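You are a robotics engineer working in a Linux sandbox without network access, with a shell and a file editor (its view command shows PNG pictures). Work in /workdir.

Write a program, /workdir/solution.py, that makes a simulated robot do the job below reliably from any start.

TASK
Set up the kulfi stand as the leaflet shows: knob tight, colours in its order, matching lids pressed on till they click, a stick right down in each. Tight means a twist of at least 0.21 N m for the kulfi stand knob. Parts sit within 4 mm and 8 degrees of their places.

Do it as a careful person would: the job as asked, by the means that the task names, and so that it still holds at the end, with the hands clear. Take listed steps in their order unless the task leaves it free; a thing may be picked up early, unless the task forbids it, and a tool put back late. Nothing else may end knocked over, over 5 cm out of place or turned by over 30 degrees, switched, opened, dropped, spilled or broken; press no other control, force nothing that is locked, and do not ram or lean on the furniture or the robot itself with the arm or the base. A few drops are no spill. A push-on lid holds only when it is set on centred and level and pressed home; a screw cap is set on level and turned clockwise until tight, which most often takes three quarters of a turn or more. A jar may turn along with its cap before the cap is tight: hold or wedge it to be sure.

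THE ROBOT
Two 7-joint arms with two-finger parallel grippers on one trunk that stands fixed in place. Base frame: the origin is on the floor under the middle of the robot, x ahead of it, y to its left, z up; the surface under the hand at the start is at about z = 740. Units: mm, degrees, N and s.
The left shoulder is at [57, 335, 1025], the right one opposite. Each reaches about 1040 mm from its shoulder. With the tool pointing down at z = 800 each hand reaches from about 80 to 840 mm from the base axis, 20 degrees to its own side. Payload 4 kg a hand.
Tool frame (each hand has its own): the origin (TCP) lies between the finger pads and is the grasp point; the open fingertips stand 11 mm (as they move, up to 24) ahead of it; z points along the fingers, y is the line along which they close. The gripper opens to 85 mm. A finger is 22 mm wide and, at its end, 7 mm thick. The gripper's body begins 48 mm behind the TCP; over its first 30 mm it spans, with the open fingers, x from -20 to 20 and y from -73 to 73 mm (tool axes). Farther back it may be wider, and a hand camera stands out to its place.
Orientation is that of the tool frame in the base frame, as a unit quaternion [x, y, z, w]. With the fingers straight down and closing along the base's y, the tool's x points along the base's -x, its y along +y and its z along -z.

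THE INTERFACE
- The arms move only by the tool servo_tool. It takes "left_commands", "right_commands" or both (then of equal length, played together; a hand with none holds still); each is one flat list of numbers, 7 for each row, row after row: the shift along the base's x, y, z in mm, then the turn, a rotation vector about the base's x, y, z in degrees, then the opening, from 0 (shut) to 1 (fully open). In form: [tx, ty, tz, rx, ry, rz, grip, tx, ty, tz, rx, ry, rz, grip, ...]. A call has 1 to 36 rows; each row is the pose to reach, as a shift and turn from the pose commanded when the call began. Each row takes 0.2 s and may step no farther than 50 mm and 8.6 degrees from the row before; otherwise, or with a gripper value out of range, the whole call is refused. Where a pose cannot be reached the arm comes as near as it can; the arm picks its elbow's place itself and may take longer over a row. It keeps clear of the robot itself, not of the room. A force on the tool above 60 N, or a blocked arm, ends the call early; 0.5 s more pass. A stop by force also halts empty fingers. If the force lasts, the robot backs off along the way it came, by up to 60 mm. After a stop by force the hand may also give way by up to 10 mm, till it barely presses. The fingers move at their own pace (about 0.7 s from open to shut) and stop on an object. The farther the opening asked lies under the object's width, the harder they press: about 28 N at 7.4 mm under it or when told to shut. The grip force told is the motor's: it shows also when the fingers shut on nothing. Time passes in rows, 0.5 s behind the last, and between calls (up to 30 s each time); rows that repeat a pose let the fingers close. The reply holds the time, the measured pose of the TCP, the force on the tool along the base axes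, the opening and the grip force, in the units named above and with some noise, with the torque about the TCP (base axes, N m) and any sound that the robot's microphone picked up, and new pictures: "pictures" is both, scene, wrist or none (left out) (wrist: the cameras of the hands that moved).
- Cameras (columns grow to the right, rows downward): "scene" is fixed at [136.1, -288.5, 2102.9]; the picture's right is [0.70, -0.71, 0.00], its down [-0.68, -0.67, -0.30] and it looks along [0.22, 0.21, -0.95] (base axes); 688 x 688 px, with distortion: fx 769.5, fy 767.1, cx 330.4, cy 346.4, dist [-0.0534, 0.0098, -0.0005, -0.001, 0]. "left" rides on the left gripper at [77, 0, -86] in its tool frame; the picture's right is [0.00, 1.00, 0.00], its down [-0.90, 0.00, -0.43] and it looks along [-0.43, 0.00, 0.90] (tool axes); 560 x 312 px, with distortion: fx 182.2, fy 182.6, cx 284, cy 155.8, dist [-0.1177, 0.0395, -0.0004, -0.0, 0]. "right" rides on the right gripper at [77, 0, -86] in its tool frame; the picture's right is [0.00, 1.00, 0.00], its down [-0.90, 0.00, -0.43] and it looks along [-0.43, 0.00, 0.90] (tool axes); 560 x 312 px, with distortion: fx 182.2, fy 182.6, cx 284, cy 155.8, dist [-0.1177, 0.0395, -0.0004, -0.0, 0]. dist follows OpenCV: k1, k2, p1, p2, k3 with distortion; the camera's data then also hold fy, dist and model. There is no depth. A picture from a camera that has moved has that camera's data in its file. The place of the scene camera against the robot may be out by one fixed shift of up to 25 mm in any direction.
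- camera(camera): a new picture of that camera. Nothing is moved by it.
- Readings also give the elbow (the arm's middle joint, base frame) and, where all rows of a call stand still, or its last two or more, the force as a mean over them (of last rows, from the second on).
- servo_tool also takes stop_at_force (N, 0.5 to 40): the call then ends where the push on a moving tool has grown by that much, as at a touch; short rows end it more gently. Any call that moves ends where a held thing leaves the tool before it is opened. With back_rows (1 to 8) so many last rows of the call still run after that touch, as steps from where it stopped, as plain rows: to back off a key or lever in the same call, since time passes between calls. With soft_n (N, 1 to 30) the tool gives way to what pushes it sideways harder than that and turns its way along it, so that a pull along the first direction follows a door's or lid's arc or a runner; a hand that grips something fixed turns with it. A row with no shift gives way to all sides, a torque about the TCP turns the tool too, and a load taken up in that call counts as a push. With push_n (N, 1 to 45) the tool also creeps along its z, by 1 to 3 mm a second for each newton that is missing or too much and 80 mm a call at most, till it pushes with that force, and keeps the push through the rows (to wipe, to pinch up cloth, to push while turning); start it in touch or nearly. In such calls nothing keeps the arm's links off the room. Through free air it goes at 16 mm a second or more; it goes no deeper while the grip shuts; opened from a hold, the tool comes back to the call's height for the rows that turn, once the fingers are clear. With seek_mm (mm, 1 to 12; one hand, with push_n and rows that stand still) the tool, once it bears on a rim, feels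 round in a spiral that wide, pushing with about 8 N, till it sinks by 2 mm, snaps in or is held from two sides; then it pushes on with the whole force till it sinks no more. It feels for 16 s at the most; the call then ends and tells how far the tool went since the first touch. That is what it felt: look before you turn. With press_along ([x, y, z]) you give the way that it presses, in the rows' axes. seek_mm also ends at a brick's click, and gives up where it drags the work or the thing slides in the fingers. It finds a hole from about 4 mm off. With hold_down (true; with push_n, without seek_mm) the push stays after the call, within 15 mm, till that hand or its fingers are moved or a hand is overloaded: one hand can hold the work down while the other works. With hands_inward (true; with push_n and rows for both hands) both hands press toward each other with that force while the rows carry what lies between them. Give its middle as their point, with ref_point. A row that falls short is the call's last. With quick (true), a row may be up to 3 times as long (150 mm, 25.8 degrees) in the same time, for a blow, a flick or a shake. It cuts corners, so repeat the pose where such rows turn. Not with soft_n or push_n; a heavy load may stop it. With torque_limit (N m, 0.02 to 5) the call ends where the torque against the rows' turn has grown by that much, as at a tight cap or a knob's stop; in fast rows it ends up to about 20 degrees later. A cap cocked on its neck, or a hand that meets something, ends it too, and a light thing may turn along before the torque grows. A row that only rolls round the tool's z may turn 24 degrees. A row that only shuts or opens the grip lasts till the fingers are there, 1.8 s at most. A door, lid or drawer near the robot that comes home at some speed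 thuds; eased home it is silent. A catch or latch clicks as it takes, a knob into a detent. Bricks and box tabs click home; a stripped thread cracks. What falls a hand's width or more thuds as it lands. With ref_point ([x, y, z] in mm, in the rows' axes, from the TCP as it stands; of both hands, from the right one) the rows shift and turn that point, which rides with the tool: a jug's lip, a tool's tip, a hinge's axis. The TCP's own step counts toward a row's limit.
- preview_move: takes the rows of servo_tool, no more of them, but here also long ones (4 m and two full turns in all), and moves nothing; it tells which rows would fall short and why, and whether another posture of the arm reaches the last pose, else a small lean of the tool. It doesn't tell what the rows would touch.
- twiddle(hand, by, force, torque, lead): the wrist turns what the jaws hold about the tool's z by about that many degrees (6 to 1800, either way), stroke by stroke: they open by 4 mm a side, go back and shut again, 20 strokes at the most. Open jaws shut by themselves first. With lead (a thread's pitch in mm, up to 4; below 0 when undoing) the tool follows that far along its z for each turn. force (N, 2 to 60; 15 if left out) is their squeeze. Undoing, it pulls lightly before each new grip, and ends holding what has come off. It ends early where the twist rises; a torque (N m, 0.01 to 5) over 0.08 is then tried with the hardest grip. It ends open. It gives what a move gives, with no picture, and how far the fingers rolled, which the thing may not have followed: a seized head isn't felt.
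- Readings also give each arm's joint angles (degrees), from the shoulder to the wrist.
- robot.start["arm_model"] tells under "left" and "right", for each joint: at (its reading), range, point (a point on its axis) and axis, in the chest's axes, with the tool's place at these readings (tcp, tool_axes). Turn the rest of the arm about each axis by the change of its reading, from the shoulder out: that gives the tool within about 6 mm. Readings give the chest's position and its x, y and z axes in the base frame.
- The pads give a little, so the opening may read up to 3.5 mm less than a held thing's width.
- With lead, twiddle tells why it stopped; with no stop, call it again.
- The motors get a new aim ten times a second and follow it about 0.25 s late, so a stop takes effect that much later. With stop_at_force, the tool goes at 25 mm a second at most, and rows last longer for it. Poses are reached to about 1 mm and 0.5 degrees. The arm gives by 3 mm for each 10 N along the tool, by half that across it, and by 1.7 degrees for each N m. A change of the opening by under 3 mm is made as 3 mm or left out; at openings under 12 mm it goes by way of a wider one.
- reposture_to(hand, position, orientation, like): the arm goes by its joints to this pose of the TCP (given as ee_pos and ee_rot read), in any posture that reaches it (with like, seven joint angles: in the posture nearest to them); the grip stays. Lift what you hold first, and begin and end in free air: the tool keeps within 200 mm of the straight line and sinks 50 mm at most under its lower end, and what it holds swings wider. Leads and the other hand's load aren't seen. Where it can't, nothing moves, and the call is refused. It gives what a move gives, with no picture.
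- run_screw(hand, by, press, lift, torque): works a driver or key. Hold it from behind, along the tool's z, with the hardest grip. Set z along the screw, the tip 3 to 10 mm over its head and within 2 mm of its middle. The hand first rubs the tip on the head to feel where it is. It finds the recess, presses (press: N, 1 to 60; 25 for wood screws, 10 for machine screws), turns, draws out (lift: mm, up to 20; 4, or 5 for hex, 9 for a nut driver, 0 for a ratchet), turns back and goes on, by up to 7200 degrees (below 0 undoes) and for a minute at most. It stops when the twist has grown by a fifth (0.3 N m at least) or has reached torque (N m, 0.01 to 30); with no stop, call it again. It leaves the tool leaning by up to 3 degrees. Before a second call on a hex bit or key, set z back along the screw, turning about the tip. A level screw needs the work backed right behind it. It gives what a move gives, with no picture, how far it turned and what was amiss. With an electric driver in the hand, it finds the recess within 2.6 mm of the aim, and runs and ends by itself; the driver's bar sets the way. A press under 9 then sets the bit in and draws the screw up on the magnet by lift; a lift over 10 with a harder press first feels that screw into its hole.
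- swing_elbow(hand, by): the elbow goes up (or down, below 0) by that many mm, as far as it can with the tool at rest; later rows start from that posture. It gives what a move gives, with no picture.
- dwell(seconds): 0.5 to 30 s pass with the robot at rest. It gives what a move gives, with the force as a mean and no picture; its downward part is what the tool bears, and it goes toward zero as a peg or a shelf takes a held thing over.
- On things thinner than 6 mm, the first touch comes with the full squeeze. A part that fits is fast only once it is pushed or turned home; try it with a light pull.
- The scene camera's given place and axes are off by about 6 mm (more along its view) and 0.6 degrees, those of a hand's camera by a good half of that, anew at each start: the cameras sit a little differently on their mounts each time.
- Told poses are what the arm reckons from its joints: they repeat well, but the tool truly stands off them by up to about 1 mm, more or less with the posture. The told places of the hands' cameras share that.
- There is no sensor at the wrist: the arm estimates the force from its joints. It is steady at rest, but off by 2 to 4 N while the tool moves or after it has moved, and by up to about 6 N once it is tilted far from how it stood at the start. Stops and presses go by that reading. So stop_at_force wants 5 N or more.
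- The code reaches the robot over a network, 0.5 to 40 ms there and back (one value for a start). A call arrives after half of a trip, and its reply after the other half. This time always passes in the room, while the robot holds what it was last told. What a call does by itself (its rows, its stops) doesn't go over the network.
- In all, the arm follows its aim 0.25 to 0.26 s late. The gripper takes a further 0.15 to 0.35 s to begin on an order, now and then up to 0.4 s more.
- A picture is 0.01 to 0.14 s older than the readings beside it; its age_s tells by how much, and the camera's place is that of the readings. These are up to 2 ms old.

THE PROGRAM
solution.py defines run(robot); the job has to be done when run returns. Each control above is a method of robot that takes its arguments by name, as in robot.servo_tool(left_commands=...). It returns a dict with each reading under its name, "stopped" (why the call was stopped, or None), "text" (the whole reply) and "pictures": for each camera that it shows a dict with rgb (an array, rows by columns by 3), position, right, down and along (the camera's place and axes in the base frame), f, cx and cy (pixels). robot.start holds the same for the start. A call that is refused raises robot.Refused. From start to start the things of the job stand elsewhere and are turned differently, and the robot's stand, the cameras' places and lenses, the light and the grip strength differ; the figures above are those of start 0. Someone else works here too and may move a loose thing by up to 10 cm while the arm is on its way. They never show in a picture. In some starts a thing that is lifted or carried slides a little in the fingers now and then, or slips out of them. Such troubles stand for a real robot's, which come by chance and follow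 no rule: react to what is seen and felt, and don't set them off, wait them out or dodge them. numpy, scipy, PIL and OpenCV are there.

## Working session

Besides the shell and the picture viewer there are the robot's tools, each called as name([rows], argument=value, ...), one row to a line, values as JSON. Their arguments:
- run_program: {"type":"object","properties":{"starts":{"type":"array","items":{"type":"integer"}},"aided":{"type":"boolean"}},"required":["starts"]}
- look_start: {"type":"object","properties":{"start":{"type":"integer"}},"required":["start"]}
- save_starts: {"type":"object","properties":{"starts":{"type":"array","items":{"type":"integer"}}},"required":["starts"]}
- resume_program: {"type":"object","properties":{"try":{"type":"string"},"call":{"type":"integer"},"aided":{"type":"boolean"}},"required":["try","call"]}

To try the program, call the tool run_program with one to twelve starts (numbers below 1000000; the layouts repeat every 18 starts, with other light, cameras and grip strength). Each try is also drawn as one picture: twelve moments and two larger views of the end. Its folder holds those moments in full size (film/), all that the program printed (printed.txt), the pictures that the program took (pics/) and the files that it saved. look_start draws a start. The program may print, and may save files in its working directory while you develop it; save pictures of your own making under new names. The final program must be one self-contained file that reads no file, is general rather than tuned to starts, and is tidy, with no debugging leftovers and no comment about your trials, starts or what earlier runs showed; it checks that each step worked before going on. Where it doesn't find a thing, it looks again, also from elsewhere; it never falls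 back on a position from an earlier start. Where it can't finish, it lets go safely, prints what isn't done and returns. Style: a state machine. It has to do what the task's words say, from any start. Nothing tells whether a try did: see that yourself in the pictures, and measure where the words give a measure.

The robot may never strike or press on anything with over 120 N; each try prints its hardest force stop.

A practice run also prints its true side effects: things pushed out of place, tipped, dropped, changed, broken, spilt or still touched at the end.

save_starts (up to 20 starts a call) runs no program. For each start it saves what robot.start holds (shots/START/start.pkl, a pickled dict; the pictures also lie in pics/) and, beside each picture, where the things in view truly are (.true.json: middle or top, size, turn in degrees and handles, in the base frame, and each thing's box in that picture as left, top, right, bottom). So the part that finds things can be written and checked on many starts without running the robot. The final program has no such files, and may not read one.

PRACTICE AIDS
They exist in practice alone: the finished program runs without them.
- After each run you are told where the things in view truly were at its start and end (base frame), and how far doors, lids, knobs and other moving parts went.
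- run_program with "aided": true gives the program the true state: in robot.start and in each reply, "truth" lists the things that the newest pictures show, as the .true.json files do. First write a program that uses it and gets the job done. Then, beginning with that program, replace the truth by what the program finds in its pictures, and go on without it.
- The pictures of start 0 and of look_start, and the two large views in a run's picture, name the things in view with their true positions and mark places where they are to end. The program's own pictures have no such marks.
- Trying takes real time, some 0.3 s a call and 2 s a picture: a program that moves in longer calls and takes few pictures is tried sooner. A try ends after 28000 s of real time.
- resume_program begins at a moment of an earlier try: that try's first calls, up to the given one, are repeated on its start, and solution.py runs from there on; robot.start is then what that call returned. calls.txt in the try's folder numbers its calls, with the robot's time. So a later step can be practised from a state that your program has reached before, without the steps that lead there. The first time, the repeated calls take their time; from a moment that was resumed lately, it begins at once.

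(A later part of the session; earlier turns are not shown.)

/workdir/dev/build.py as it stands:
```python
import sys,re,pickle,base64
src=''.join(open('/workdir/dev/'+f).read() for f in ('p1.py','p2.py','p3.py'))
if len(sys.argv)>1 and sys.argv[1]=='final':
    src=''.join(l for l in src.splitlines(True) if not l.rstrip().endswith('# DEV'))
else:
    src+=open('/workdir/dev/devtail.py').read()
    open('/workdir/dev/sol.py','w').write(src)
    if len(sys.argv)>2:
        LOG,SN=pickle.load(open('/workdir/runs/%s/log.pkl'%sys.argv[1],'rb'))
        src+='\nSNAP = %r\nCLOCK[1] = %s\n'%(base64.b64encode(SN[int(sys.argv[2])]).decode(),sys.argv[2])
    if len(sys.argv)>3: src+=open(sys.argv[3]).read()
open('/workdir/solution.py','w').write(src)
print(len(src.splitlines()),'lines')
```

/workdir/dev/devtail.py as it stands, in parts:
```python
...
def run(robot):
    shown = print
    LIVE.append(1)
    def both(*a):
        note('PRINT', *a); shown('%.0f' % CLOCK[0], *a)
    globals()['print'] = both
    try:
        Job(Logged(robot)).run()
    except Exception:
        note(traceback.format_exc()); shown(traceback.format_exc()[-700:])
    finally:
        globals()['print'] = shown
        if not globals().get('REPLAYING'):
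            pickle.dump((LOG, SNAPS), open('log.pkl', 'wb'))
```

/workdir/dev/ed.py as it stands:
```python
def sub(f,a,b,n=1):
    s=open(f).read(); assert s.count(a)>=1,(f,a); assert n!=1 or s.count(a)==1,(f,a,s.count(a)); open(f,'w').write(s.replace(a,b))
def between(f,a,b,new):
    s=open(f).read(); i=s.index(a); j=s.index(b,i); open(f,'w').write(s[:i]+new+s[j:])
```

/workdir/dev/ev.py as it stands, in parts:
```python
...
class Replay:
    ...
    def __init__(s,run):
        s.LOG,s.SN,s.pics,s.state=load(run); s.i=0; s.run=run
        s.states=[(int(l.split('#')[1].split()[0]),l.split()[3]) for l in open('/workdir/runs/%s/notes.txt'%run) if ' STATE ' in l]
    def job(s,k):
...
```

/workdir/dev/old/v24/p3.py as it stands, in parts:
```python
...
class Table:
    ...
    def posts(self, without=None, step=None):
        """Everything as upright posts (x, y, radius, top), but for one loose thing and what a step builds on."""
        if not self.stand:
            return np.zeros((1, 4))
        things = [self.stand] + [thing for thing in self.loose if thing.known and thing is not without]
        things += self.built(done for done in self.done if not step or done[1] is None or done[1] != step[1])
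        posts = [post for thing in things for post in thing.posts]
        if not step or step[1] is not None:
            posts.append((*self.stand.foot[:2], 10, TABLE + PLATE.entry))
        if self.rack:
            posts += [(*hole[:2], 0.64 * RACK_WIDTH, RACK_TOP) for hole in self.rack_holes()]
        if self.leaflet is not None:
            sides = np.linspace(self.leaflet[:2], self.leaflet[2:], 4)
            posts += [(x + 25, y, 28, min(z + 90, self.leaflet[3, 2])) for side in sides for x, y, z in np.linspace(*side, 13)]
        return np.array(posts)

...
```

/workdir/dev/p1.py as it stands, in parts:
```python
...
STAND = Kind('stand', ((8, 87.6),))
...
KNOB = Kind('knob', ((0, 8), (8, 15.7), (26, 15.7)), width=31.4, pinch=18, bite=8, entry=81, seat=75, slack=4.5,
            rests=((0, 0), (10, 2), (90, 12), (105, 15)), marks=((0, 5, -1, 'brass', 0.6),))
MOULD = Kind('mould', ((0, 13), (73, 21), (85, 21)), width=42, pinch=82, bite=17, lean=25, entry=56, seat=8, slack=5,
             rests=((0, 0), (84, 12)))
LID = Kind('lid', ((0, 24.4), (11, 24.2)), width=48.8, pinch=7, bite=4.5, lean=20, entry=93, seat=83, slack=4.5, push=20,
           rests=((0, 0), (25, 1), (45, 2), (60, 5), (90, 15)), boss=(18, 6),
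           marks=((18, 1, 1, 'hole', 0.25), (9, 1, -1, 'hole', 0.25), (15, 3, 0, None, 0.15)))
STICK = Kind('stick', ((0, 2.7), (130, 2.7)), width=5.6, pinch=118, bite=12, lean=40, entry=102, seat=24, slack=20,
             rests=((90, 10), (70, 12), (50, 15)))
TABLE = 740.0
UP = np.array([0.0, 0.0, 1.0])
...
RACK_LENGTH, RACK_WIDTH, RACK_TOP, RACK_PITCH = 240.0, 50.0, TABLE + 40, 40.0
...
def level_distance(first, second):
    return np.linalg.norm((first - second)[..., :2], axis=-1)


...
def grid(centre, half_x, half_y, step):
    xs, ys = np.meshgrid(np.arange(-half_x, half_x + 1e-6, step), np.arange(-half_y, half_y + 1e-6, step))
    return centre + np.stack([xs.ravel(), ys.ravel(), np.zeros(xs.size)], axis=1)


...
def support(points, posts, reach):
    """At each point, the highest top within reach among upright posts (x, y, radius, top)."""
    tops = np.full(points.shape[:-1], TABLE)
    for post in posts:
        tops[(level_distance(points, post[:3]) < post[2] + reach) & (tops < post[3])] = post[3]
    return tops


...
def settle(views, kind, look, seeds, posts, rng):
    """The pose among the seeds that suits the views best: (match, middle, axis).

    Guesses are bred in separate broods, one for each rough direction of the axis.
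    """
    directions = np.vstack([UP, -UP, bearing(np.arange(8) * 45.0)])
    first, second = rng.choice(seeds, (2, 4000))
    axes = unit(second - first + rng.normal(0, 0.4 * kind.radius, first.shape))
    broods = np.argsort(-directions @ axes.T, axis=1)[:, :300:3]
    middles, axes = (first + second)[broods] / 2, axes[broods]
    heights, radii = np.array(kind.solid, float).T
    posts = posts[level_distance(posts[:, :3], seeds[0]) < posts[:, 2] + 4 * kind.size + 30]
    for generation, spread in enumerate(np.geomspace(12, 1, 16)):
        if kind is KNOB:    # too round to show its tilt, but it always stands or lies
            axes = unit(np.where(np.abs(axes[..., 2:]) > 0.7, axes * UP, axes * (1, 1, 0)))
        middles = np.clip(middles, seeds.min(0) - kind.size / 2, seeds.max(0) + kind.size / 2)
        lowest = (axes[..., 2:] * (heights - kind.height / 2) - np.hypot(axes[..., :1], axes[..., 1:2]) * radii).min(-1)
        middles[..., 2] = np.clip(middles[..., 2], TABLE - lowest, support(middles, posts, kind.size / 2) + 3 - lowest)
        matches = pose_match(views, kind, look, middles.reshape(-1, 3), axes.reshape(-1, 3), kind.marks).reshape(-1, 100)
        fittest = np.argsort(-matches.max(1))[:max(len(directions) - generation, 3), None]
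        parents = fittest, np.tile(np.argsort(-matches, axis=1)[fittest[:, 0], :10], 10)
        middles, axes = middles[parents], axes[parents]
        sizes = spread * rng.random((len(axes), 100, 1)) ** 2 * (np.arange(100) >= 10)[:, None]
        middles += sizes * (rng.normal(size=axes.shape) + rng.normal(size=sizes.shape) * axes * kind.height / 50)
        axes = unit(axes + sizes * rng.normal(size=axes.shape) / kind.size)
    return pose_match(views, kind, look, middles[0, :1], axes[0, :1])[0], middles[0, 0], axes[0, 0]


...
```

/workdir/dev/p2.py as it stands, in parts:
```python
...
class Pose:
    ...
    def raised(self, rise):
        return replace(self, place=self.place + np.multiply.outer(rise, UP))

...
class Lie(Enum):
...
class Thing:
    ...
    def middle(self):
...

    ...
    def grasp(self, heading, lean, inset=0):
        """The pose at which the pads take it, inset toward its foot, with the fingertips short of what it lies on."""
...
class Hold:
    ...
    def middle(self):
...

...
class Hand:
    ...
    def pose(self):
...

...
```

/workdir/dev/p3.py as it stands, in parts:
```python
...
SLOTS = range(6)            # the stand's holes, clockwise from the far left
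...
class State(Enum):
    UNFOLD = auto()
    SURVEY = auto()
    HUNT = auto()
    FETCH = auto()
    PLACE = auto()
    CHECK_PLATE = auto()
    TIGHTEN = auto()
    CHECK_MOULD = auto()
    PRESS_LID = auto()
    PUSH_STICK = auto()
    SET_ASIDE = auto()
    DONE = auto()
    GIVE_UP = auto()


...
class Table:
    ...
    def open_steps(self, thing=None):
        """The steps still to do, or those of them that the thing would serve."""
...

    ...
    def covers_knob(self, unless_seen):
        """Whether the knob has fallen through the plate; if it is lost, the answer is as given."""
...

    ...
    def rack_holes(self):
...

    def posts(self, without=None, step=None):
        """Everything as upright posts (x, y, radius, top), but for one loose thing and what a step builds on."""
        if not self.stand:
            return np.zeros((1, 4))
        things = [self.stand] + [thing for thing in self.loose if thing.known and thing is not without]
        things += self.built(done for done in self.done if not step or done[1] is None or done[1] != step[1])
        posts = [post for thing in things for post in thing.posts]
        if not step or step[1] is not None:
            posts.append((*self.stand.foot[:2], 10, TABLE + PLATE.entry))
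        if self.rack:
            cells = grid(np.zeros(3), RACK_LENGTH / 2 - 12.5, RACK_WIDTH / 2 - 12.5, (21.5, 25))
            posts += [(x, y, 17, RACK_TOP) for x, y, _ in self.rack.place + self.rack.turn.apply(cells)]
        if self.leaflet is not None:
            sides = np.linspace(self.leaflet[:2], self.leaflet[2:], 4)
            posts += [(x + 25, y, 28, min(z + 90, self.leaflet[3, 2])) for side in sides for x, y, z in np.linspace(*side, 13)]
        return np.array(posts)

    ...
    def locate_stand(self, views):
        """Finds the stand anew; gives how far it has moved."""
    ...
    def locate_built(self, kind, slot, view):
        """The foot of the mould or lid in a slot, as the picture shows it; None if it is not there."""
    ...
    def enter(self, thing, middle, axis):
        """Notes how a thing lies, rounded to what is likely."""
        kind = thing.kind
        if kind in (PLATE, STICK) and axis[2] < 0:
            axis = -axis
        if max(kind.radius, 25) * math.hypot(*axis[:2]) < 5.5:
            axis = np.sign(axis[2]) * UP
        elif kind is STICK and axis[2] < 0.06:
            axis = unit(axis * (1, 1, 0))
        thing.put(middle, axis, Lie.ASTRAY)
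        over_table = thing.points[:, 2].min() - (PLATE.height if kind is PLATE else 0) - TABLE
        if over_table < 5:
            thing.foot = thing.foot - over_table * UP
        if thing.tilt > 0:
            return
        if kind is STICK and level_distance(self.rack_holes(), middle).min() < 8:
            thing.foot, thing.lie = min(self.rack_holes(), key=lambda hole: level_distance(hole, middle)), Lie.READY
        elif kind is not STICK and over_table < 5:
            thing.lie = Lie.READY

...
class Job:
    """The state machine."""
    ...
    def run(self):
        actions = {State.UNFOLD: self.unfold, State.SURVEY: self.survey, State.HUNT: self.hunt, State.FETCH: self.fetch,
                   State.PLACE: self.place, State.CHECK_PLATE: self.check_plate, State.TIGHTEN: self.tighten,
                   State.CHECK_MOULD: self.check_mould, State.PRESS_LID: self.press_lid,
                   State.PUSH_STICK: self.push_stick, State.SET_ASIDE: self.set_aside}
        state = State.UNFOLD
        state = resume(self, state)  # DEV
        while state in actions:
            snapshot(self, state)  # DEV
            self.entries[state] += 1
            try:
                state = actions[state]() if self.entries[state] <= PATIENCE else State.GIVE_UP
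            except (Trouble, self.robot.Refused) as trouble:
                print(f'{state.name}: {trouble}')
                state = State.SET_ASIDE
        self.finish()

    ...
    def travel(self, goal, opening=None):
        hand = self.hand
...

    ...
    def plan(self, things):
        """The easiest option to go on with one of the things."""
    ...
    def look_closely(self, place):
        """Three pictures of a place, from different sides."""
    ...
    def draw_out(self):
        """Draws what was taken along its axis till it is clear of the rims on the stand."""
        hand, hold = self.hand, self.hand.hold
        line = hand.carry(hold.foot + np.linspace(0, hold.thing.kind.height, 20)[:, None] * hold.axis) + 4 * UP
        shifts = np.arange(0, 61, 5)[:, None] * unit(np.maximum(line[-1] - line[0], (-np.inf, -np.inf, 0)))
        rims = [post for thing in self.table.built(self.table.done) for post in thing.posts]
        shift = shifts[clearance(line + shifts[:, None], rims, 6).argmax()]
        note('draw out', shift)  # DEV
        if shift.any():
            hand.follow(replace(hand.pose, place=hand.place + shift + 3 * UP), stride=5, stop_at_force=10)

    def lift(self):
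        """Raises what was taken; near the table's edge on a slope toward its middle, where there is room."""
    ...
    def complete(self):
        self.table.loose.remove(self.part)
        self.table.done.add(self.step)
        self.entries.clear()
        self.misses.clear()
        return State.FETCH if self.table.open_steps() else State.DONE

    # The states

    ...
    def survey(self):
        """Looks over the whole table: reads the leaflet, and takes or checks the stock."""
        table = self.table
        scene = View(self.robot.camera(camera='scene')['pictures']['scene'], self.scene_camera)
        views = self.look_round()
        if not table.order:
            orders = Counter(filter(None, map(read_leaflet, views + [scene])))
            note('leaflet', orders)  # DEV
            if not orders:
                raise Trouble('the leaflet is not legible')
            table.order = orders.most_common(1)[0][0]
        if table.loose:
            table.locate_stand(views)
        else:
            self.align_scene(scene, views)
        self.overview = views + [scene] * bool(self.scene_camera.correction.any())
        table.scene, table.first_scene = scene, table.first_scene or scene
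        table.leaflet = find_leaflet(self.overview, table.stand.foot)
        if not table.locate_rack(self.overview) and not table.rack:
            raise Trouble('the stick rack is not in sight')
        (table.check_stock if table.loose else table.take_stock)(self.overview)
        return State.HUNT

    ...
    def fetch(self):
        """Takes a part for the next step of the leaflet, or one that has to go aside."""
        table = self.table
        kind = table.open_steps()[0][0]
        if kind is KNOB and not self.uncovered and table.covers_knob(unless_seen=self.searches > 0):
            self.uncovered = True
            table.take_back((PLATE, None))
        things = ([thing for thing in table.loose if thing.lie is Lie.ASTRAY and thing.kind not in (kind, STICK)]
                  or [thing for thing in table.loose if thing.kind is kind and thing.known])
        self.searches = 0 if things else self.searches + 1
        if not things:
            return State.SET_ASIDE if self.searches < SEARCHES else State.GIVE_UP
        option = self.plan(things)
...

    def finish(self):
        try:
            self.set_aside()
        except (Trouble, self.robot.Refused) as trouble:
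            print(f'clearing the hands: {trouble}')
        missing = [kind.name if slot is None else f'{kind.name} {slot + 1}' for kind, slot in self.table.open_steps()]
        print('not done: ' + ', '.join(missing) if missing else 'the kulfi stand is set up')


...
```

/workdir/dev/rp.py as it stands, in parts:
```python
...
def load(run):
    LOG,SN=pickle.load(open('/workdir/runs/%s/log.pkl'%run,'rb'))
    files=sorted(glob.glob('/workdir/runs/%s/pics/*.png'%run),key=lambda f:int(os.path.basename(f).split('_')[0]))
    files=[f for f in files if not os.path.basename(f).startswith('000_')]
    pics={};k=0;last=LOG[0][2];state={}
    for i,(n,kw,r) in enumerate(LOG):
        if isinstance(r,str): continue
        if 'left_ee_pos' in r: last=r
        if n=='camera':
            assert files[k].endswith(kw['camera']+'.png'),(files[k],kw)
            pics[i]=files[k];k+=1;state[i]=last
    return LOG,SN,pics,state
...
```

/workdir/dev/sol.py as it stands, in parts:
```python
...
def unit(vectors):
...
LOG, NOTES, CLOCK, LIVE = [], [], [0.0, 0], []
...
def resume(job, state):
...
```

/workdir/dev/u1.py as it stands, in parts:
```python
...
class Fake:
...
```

```bash
cd /workdir/dev; cat > e10.py <<'E'
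from ed import *
between('p3.py','''            cells = grid(np.zeros(3), RACK''','''        if self.leaflet is not None''','''            posts += [(*hole[:2], 0.64 * RACK_WIDTH, RACK_TOP) for hole in self.rack_holes()]
''')
sub('p1.py','''        middles[..., 2] = np.clip(middles[..., 2], TABLE - lowest, support(middles, posts, kind.size / 2) + 3 - lowest)
''','''        floor, ceiling = support(middles, posts[posts[:, 3] < TABLE + 10], 0), support(middles, posts, kind.size / 2) + 3
        middles[..., 2] = np.clip(middles[..., 2], floor - lowest, ceiling - lowest)
''')
sub('p3.py','''        if over_table < 5:
            thing.foot = thing.foot - over_table * UP
''','''        on_table = over_table < 5 and level_distance(middle, self.stand.foot) > STAND.radius
        if on_table:
            thing.foot = thing.foot - over_table * UP
''')
sub('p3.py','''        elif kind is not STICK and over_table < 5:''','''        elif kind is not STICK and on_table:''')
sub('p3.py','''        if kind is KNOB and not self.uncovered and table.covers_knob(unless_seen=self.searches > 0):''','''        if kind is KNOB and table.covers_knob(unless_seen=self.searches > 0 and not self.uncovered):''')
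sub('p3.py','''    SET_ASIDE = auto()
    DONE''','''    SET_ASIDE = auto()
    CHECK_ALL = auto()
    DONE''')
sub('p3.py','''State.SET_ASIDE: self.set_aside}''','''State.SET_ASIDE: self.set_aside, State.CHECK_ALL: self.check_all}''')
sub('p3.py','''else State.DONE

''','''else State.CHECK_ALL

''')
sub('p3.py','''        table = self.table
        kind = table.open_steps()[0][0]
''','''        table = self.table
        if not table.open_steps():
            return State.CHECK_ALL
        kind = table.open_steps()[0][0]
''')
sub('p3.py','''        return State.FETCH if self.table.open_steps() else State.CHECK_ALL
''','''        return State.FETCH
''')
sub('p3.py','''    def finish(self):''','''    def check_all(self):
        """A last look at the stand: a slot that shows no lid of its colour counts as not done."""
        table = self.table
        views = self.look_closely(table.stand.foot + LID.seat * UP)
        table.locate_stand(views)
        for slot in SLOTS:
            if all(table.locate_built(LID, slot, view) is None for view in views):
                table.done -= {(kind, slot) for kind in (MOULD, LID, STICK)}
        return State.DONE

    def finish(self):''')
E
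python e10.py; python build.py; cat u1.py | head -60
```

```text
2070 lines
import pickle,time
from sol import *
class Fake:
    class Refused(Exception): pass
    def __init__(s,k):
        s.start=pickle.load(open('/workdir/shots/%d/start.pkl'%k,'rb')); s.r=dict(s.start)
    def preview_move(s,**kw): return {'text':'ok'}
    def servo_tool(s,**kw):
        for h in('left','right'):
            if h+'_commands' in kw:
                rows=np.array(kw[h+'_commands']).reshape(-1,7); assert len(rows)<=36
                prev=np.zeros(7)
                for row in rows:
                    assert np.linalg.norm(row[:3]-prev[:3])<=50.01
                    a=np.degrees((Rotation.from_rotvec(row[3:6],degrees=True)*Rotation.from_rotvec(prev[3:6],degrees=True).inv()).magnitude()); assert a<8.6 or (np.abs(row[3:5]).max()<1e-6 and a<24),a
                    prev=row
                s.r=dict(s.r); s.r[h+'_ee_pos']=np.add(s.r[h+'_ee_pos'],row[:3]); s.r[h+'_ee_rot']=(Rotation.from_rotvec(row[3:6],degrees=True)*Rotation.from_quat(s.r[h+'_ee_rot'])).as_quat()
                if row[6]>0: s.r[h+'_gripper_width']=row[6]*85
                else: s.r[h+'_gripper_width']=s.w
        s.r['stopped']=None; return s.r
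    def reposture_to(s,hand,position,orientation,like):
        s.r=dict(s.r); s.r[hand+'_ee_pos']=position; s.r[hand+'_ee_rot']=orientation; return s.r
def mk():
    rob=Fake(0); job=Job(rob); job.unfold(); T=job.table
    T.stand=Thing(STAND,'light',np.array([540,-43,740.]),30); T.order=('pink','green','yellow')*2
    T.rack=Fit(np.array([632,-354,780.]),yawed(62),1,0); T.leaflet=np.array([780,0,740.])+LEAFLET_FACE
    T.loose=[Thing(STICK,'cane',h) for h in T.rack_holes()]+[Thing(PLATE,'light',np.array([541,195,740.])),Thing(KNOB,'dark',np.array([391,-119,740.]))]
    T.loose+=[Thing(MOULD,c,np.array([*p,740.])) for c,p in zip(T.order,[(279,263),(452,352),(352,271),(395,140),(320,168),(353,32)])]
    T.loose+=[Thing(LID,c,np.array([*p,740.])) for c,p in zip(T.order,[(300,-280),(350,-200),(450,-170),(420,-350),(480,-260),(350,-400)])]
    return rob,job,T
def go(rob,job,things):
    t=time.time(); o=job.plan(things); t=time.time()-t; rob.w=o.thing.kind.width
    job.travel(o.pose.raised(30),o.thing.kind.width+14); assert job.grasp(o.thing,o.pose.heading,o.pose.lean); job.lift()
    job.part,job.step=o.thing,o.step
    print([n[11:] for n in NOTES if 'plan' in n or 'lift' in n],'%.1fs'%t); NOTES.clear(); return o
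if __name__=='__main__':
    rob,job,T=mk()
    while T.open_steps():
        k=T.open_steps()[0][0]; o=go(rob,job,[x for x in T.loose if x.kind is k]); h=job.hand
        p=job.easiest_pose(*job.seatings(h,h.hold,job.step,h.pose.heading)); job.travel(p); h.follow(p); h.release(h.hold.thing.kind.width+9)
        assert np.linalg.norm(o.thing.foot-T.seat(*o.step))<0.5,(o.thing.foot,T.seat(*o.step)); job.complete()
    for kind,look,mid,axis in [(MOULD,'pink',(480,300,758),(0.99,0,0.1)),(MOULD,'pink',(480,300,758),(-0.99,0,0.1)),(MOULD,'pink',(400,400,758),(0,0.99,0.1)),(LID,'pink',(400,-270,752.5),(0,0,-1)),(LID,'pink',(400,-270,752.5),(0.3,0.1,-0.95)),
        (KNOB,'dark',(380,-50,753),(0,0,-1)),(KNOB,'dark',(380,-50,755.7),(1,0,0)),(STICK,'cane',(520,-420,742.7),(1,0,0)),(STICK,'cane',(520,-420,742.7),(0,1,0)),(STICK,'cane',(720,-420,742.7),(1,-0.2,0)),(STICK,'cane',(450,-250,742.7),(1,0.2,0))]:
        rob,job,T=mk()
        if kind is not KNOB: T.done={s for s in STEPS if (PLATE,KNOB,MOULD,LID,STICK).index(s[0])<(PLATE,KNOB,MOULD,LID,STICK).index(kind)}
        T.loose=[x for x in T.loose if any((x.kind,x.look)==(s[0],T.look(*s)) for s in T.open_steps())]
        th=[x for x in T.loose if (x.kind,x.look)==(kind,look)][0]; print('---',kind.name,mid,axis)
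        for n in range(3):
            T.enter(th,np.array(mid,float),unit(np.array(axis,float)))
            if th.lie is Lie.READY: break
            o=go(rob,job,[th])
            if o.step: break
            job.set_aside(); print('    ',[n[11:] for n in NOTES if 'aside ' in n][0],'->',th.middle,th.tilt); NOTES.clear()
            mid,axis=th.middle,th.axis
            if kind is LID and th.tilt<70: break
```

```bash
cd /workdir/dev; sed -i 's/job.grasp(o.thing,o.pose.heading,o.pose.lean); job.lift()/job.grasp(o.thing,o.pose); job.draw_out(); job.lift()/' u1.py; cat > u2.py <<'E'
import sys,sol,base64
from u1 import *
def load(run,t):
    LOG,SN=pickle.load(open('/workdir/runs/%s/log.pkl'%run,'rb'))
    calls=[int(l.split()[1][1:]) for l in open('/workdir/runs/%s/notes.txt'%run) if 'STATE FETCH' in l and float(l.split()[0])>=t]
    rob=Fake(0); job=Job(rob); sol.SNAP=base64.b64encode(SN[calls[0]]).decode(); resume(job,None)
    for h in job.hands: rob.r.update({k:v for k,v in h.reply.items() if k.startswith(h.name)})
    return rob,job,calls[0]
for run,t in [('027_start59',1268),('027_start61',1015),('027_start61',1167),('027_start63',1288),('027_start64',1003),('027_start65',1590)]:
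    rob,job,c=load(run,t); T=job.table
    things=[x for x in T.loose if x.lie is Lie.ASTRAY]; print(run,c,[(x.middle.round(),round(x.yaw),round(x.tilt)) for x in things])
    t0=time.time(); o=job.plan(things); rob.w=5.6; print('  at',o.pose.place,'%.1fs'%(time.time()-t0))
    job.travel(o.pose.raised(30),19.6); job.grasp(o.thing,o.pose); job.draw_out(); job.lift()
    h=job.hand.hold
    print('  ',[n[11:].replace('cane ASTRAY','') for n in NOTES if 'plan' in n or 'draw' in n],'foot',h.foot); NOTES.clear()
E
python u2.py; python u1.py 2>&1 | tail -22 | cut -c1-170 | grep -v "^     "
```

```text
027_start59 780 [(array([530., -23., 772.]), 123, 63), (array([564.,  19., 790.]), 122, 82)]
  at [530.27 -24.06 785.29] 11.7s
   ['lan stick  to ASIDE cost 8.14 right lean -5 heading -60.00 from [561.44 -71.29 742.4 ] holdlean -67.59', 'raw out [-0.  0.  0.]'] foot [59.72 -0.   32.89]
027_start61 667 [(array([ 643., -134.,  743.]), 133, 90), (array([678., -82., 743.]), -15, 90)]
  at [ 625.36 -114.62  765.07] 6.7s
   ['lan stick  to ASIDE cost 4.81 right lean 0 heading -50.00 from [ 687.3  -181.97  742.7 ] holdlean -90.00', 'raw out [-0.  0.  0.]'] foot [91.53  0.   17.37]
027_start61 744 [(array([677., -81., 743.]), -15, 90)]
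  at [677.14 -81.16 765.07] 2.6s
   ['lan stick  to ASIDE cost 16.71 right lean 0 heading -40.00 from [614.28 -64.61 742.7 ] holdlean 90.00', 'raw out [ 30.64 -25.71   0.  ]'] foot [-70.06  -0.    17.37]
027_start63 783 [(array([ 592., -171.,  772.]), -78, 63)]
  at [ 599.85 -227.62  804.07] 4.3s
   ['lan stick  to 4 cost 6.37 right lean 55 heading 80.00 from [ 579.31 -114.67  742.4 ] holdlean -5.81', 'raw out [-0. -0.  0.]'] foot [ 16.03   0.   127.59]
027_start64 663 [(array([ 629., -166.,  743.]), 76, 90)]
  at [ 622.47 -193.85  766.59] 3.0s
   ['lan stick  to ASIDE cost 6.87 right lean 10 heading 80.00 from [ 613.36 -228.92  742.7 ] holdlean -80.00', 'raw out [-1.74 -9.85  0.  ]'] foot [89.14  0.   34.9 ]
027_start65 997 [(array([608., -30., 780.]), 111, 55)]
--- knob (380, -50, 753) (0, 0, -1)
['lan knob dark ASTRAY to ASIDE cost 6.14 left lean -35 heading 0.00 from [380. -50. 766.] holdlean 145.00', 'ift [ 25.19  43.64 102.  ]'] 6.1s
['lan knob dark ASTRAY to ASIDE cost -3.06 left lean -30 heading 100.00 from [642.26 447.2  755.7 ] holdlean 60.00', 'ift [  0.   0. 102.]'] 3.4s
--- knob (380, -50, 755.7) (1, 0, 0)
['lan knob dark ASTRAY to ASIDE cost -6.16 left lean -35 heading 0.00 from [367.  -50.  755.7] holdlean 55.00', 'ift [  0.   0. 102.]'] 5.3s
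--- stick (520, -420, 742.7) (1, 0, 0)
['lan stick cane ASTRAY to ASIDE cost 10.18 right lean -10 heading 0.00 from [ 455.  -420.   742.7] holdlean -100.00', 'ift [ 20.73   0.   147.21]'] 3.0s
['lan stick cane ASTRAY to 2 cost 4.00 right lean 65 heading -120.00 from [ 407.5  -496.29  742.7 ] holdlean -25.00', 'ift [ 17.58   0.   107.  ]'] 4.9s
--- stick (520, -420, 742.7) (0, 1, 0)
['lan stick cane ASTRAY to 5 cost 1.95 left lean 55 heading -90.00 from [ 520.  -485.   742.7] holdlean -35.00', 'ift [  0.   0. 107.]'] 5.0s
--- stick (720, -420, 742.7) (1, -0.2, 0)
['lan stick cane ASTRAY to ASIDE cost 10.32 right lean 20 heading -10.00 from [ 656.26 -407.25  742.7 ] holdlean 110.00', 'ift [  0.   0. 107.]'] 2.4s
['lan stick cane ASTRAY to 2 cost 4.00 right lean 65 heading -120.00 from [ 407.5  -496.29  742.7 ] holdlean -25.00', 'ift [ 17.58   0.   107.  ]'] 4.8s
--- stick (450, -250, 742.7) (1, 0.2, 0)
['lan stick cane ASTRAY to ASIDE cost 8.49 left lean 15 heading 0.00 from [ 386.26 -262.75  742.7 ] holdlean 105.00', 'ift [ 16.35   5.95 107.  ]'] 4.5s
['lan stick cane ASTRAY to 5 cost 0.78 left lean 55 heading -100.00 from [608.71 195.99 742.7 ] holdlean -35.00', 'ift [  0.   0. 107.]'] 5.6sTraceback (most recent call last):
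  File "/workdir/dev/u2.py", line 12, in <module>
    t0=time.time(); o=job.plan(things); rob.w=5.6; print('  at',o.pose.place,'%.1fs'%(time.time()-t0))
                      ~~~~~~~~^^^^^^^^
  File "/workdir/dev/sol.py", line 1490, in plan
    best = self.easiest([option for thing in things for hand in self.hands for option in self.ways(thing, hand)])
  File "/workdir/dev/sol.py", line 1422, in easiest
    self.use(best.hand)
    ~~~~~~~~^^^^^^^^^^^
  File "/workdir/dev/sol.py", line 1373, in use
    self.park()
    ~~~~~~~~~^^
  File "/workdir/dev/sol.py", line 1368, in park
    self.hand.follow(*self.route(self.hand.rest, self.hand.opening))
    ~~~~~~~~~~~~~~~~^^^^^^^^^^^^^^^^^^^^^^^^^^^^^^^^^^^^^^^^^^^^^^^^
  File "/workdir/dev/sol.py", line 971, in follow
    self.send([[*(pose.place - place), *(pose.turn * turn.inv()).as_rotvec(degrees=True), opening]
    ~~~~~~~~~^^^^^^^^^^^^^^^^^^^^^^^^^^^^^^^^^^^^^^^^^^^^^^^^^^^^^^^^^^^^^^^^^^^^^^^^^^^^^^^^^^^^^
               for pose in chunk], **options)
               ^^^^^^^^^^^^^^^^^^^^^^^^^^^^^^
  File "/workdir/dev/sol.py", line 950, in send
    self.reply = self.robot.servo_tool(**{f'{self.name}_commands': rows.ravel().tolist()}, **options)
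                 ~~~~~~~~~~~~~~~~~~~~~^^^^^^^^^^^^^^^^^^^^^^^^^^^^^^^^^^^^^^^^^^^^^^^^^^^^^^^^^^^^^^^
  File "/workdir/dev/u1.py", line 19, in servo_tool
    else: s.r[h+'_gripper_width']=s.w
                                  ^^^
AttributeError: 'Fake' object has no attribute 'w'
```

```bash
cd /workdir/dev; cat > e11.py <<'E'
from ed import *
sub('p3.py','''        shifts = np.arange(0, 61, 5)[:, None] * unit(np.maximum(line[-1] - line[0], (-np.inf, -np.inf, 0)))
''','''        shifts = np.outer(sorted(range(-60, 61, 5), key=abs), unit(line[-1] - line[0])).clip((-60, -60, 0))
''')
sub('p3.py','rims, 6).argmax()','rims, 4).argmax()')
E
python e11.py; python build.py; sed -i 's/rob=Fake(0); job=Job(rob); sol.SNAP/rob=Fake(0); rob.w=5.6; job=Job(rob); sol.SNAP/' u2.py; python u2.py | cut -c1-200; python build.py 027_start59 780
```

```text
2070 lines
027_start59 780 [(array([530., -23., 772.]), 123, 63), (array([564.,  19., 790.]), 122, 82)]
  at [530.27 -24.06 785.29] 12.0s
   ['lan stick  to ASIDE cost 8.14 right lean -5 heading -60.00 from [561.44 -71.29 742.4 ] holdlean -67.59', 'raw out [  6.66 -11.53   0.  ]'] foot [59.72 -0.   32.89]
027_start61 667 [(array([ 643., -134.,  743.]), 133, 90), (array([678., -82., 743.]), -15, 90)]
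  at [ 625.36 -114.62  765.07] 7.1s
   ['lan stick  to ASIDE cost 4.81 right lean 0 heading -50.00 from [ 687.3  -181.97  742.7 ] holdlean -90.00', 'raw out [-0.  0.  0.]'] foot [91.53  0.   17.37]
027_start61 744 [(array([677., -81., 743.]), -15, 90)]
  at [677.14 -81.16 765.07] 2.8s
   ['lan stick  to ASIDE cost 16.71 right lean 0 heading -40.00 from [614.28 -64.61 742.7 ] holdlean 90.00', 'raw out [ 30.64 -25.71   0.  ]'] foot [-70.06  -0.    17.37]
027_start63 783 [(array([ 592., -171.,  772.]), -78, 63)]
  at [ 599.85 -227.62  804.07] 4.6s
   ['lan stick  to 4 cost 6.37 right lean 55 heading 80.00 from [ 579.31 -114.67  742.4 ] holdlean -5.81', 'raw out [-0. -0.  0.]'] foot [ 16.03   0.   127.59]
027_start64 663 [(array([ 629., -166.,  743.]), 76, 90)]
  at [ 622.47 -193.85  766.59] 3.3s
   ['lan stick  to ASIDE cost 6.87 right lean 10 heading 80.00 from [ 613.36 -228.92  742.7 ] holdlean -80.00', 'raw out [-0.87 -4.92  0.  ]'] foot [89.14  0.   34.9 ]
027_start65 997 [(array([608., -30., 780.]), 111, 55)]
  at [608.1  -29.54 792.63] 4.3s
   ['lan stick  to ASIDE cost 8.30 left lean 0 heading -70.00 from [626.8  -79.35 742.21] holdlean -54.92', 'raw out [  5.6  -15.38   0.  ]'] foot [53.2   0.   45.42]
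2073 lines
```

resume_program(try="027_start59", call=780, aided=true)

```text
start 59: the program ran to its end; ended at 1269 s after 0 calls; force stops 0; side effects: none; picture: runs/028_start59/film.png
truly, at the start (base frame, mm): kulfi stand middle [446.0, 80.0, 780.0], turned -91.0 degrees; holed kulfi plate middle [568.0, 344.0, 748.0], turned 172.0 degrees; filled kulfi mould middle [321.0, 328.0, 782.0], turned 3.0 degrees; kulfi stick middle [599.0, -1.0, 813.0], turned -81.0 degrees; filled kulfi mould middle [398.0, 469.0, 782.0], turned 118.0 degrees; kulfi stick middle [607.0, -41.0, 813.0], turned -81.0 degrees; filled kulfi mould middle [389.0, 353.0, 782.0], turned 88.0 degrees; kulfi stick middle [611.0, -80.0, 813.0], turned -81.0 degrees; filled kulfi mould middle [246.0, 326.0, 782.0], turned -90.0 degrees; kulfi stick middle [619.0, -120.0, 813.0], turned -81.0 degrees; filled kulfi mould middle [380.0, 241.0, 782.0], turned -56.0 degrees; kulfi stick middle [625.0, -159.0, 813.0], turned -81.0 degrees; filled kulfi mould middle [273.0, 188.0, 782.0], turned -136.0 degrees; kulfi stick middle [630.0, -199.0, 813.0], turned -81.0 degrees; kulfi stand knob middle [264.0, 117.0, 753.0], turned 157.0 degrees; kulfi mould lid middle [301.0, -275.0, 749.0], turned 122.0 degrees
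truly, at the end (base frame, mm): kulfi stand middle [447.0, 79.0, 780.0], turned -92.0 degrees; holed kulfi plate middle [446.0, 79.0, 800.0], turned -151.0 degrees; filled kulfi mould middle [444.0, 17.0, 790.0], turned -55.0 degrees; kulfi stick middle [501.0, 108.0, 829.0], turned -86.0 degrees; filled kulfi mould middle [393.0, 111.0, 790.0], turned 50.0 degrees; kulfi stick middle [450.0, -32.0, 743.0], turned -89.0 degrees; filled kulfi mould middle [391.0, 50.0, 790.0], turned 88.0 degrees; kulfi stick middle [448.0, 140.0, 829.0], turned -90.0 degrees; filled kulfi mould middle [448.0, 141.0, 790.0], turned -123.0 degrees; kulfi stick middle [499.0, 48.0, 829.0], turned -89.0 degrees; filled kulfi mould middle [499.0, 47.0, 790.0], turned -56.0 degrees; kulfi stick middle [538.0, -26.0, 747.0], turned -136.0 degrees; filled kulfi mould middle [501.0, 109.0, 790.0], turned -164.0 degrees; kulfi stick middle [394.0, 111.0, 829.0], turned -80.0 degrees; kulfi stand knob middle [447.0, 79.0, 828.0], turned -101.0 degrees; kulfi mould lid middle [444.0, 17.0, 833.0], turned 96.0 degrees
Traceback (most recent call last):
  File "solution.py", line 2064, in run
    Job(Logged(robot)).run()
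    ~~~^^^^^^^^^^^^^^^
  File "solution.py", line 1337, in __init__
    self.hands = [Hand(robot, 'right'), Hand(robot, 'left')]
                  ~~~~^^^^^^^^^^^^^^^^
  File "solution.py", line 872, in __init__
    self.camera = Camera(robot.start['pictures'][name], self.place, self.turn)
                         ~~~~~~~~~~~~~~~~~~~~~~~^^^^^^
KeyError: 'right'
```

```bash
cd /workdir/dev; sed -i "s/^ODDS = .*/ODDS = {'plate': 0, 'knob': 0, 'mould': 0, 'lid': 0, 'stick': 0.75}/; s/^CAP.0. = .*/CAP[0] = 1900/" x4.py; sed -i 's/shown(traceback.format_exc()\[-700:\])/shown(traceback.format_exc()[-200:] if CLOCK[0] < CAP[0] else "CAP")/' devtail.py; python build.py; cat x4.py >> ../solution.py
```

```text
2070 lines
```

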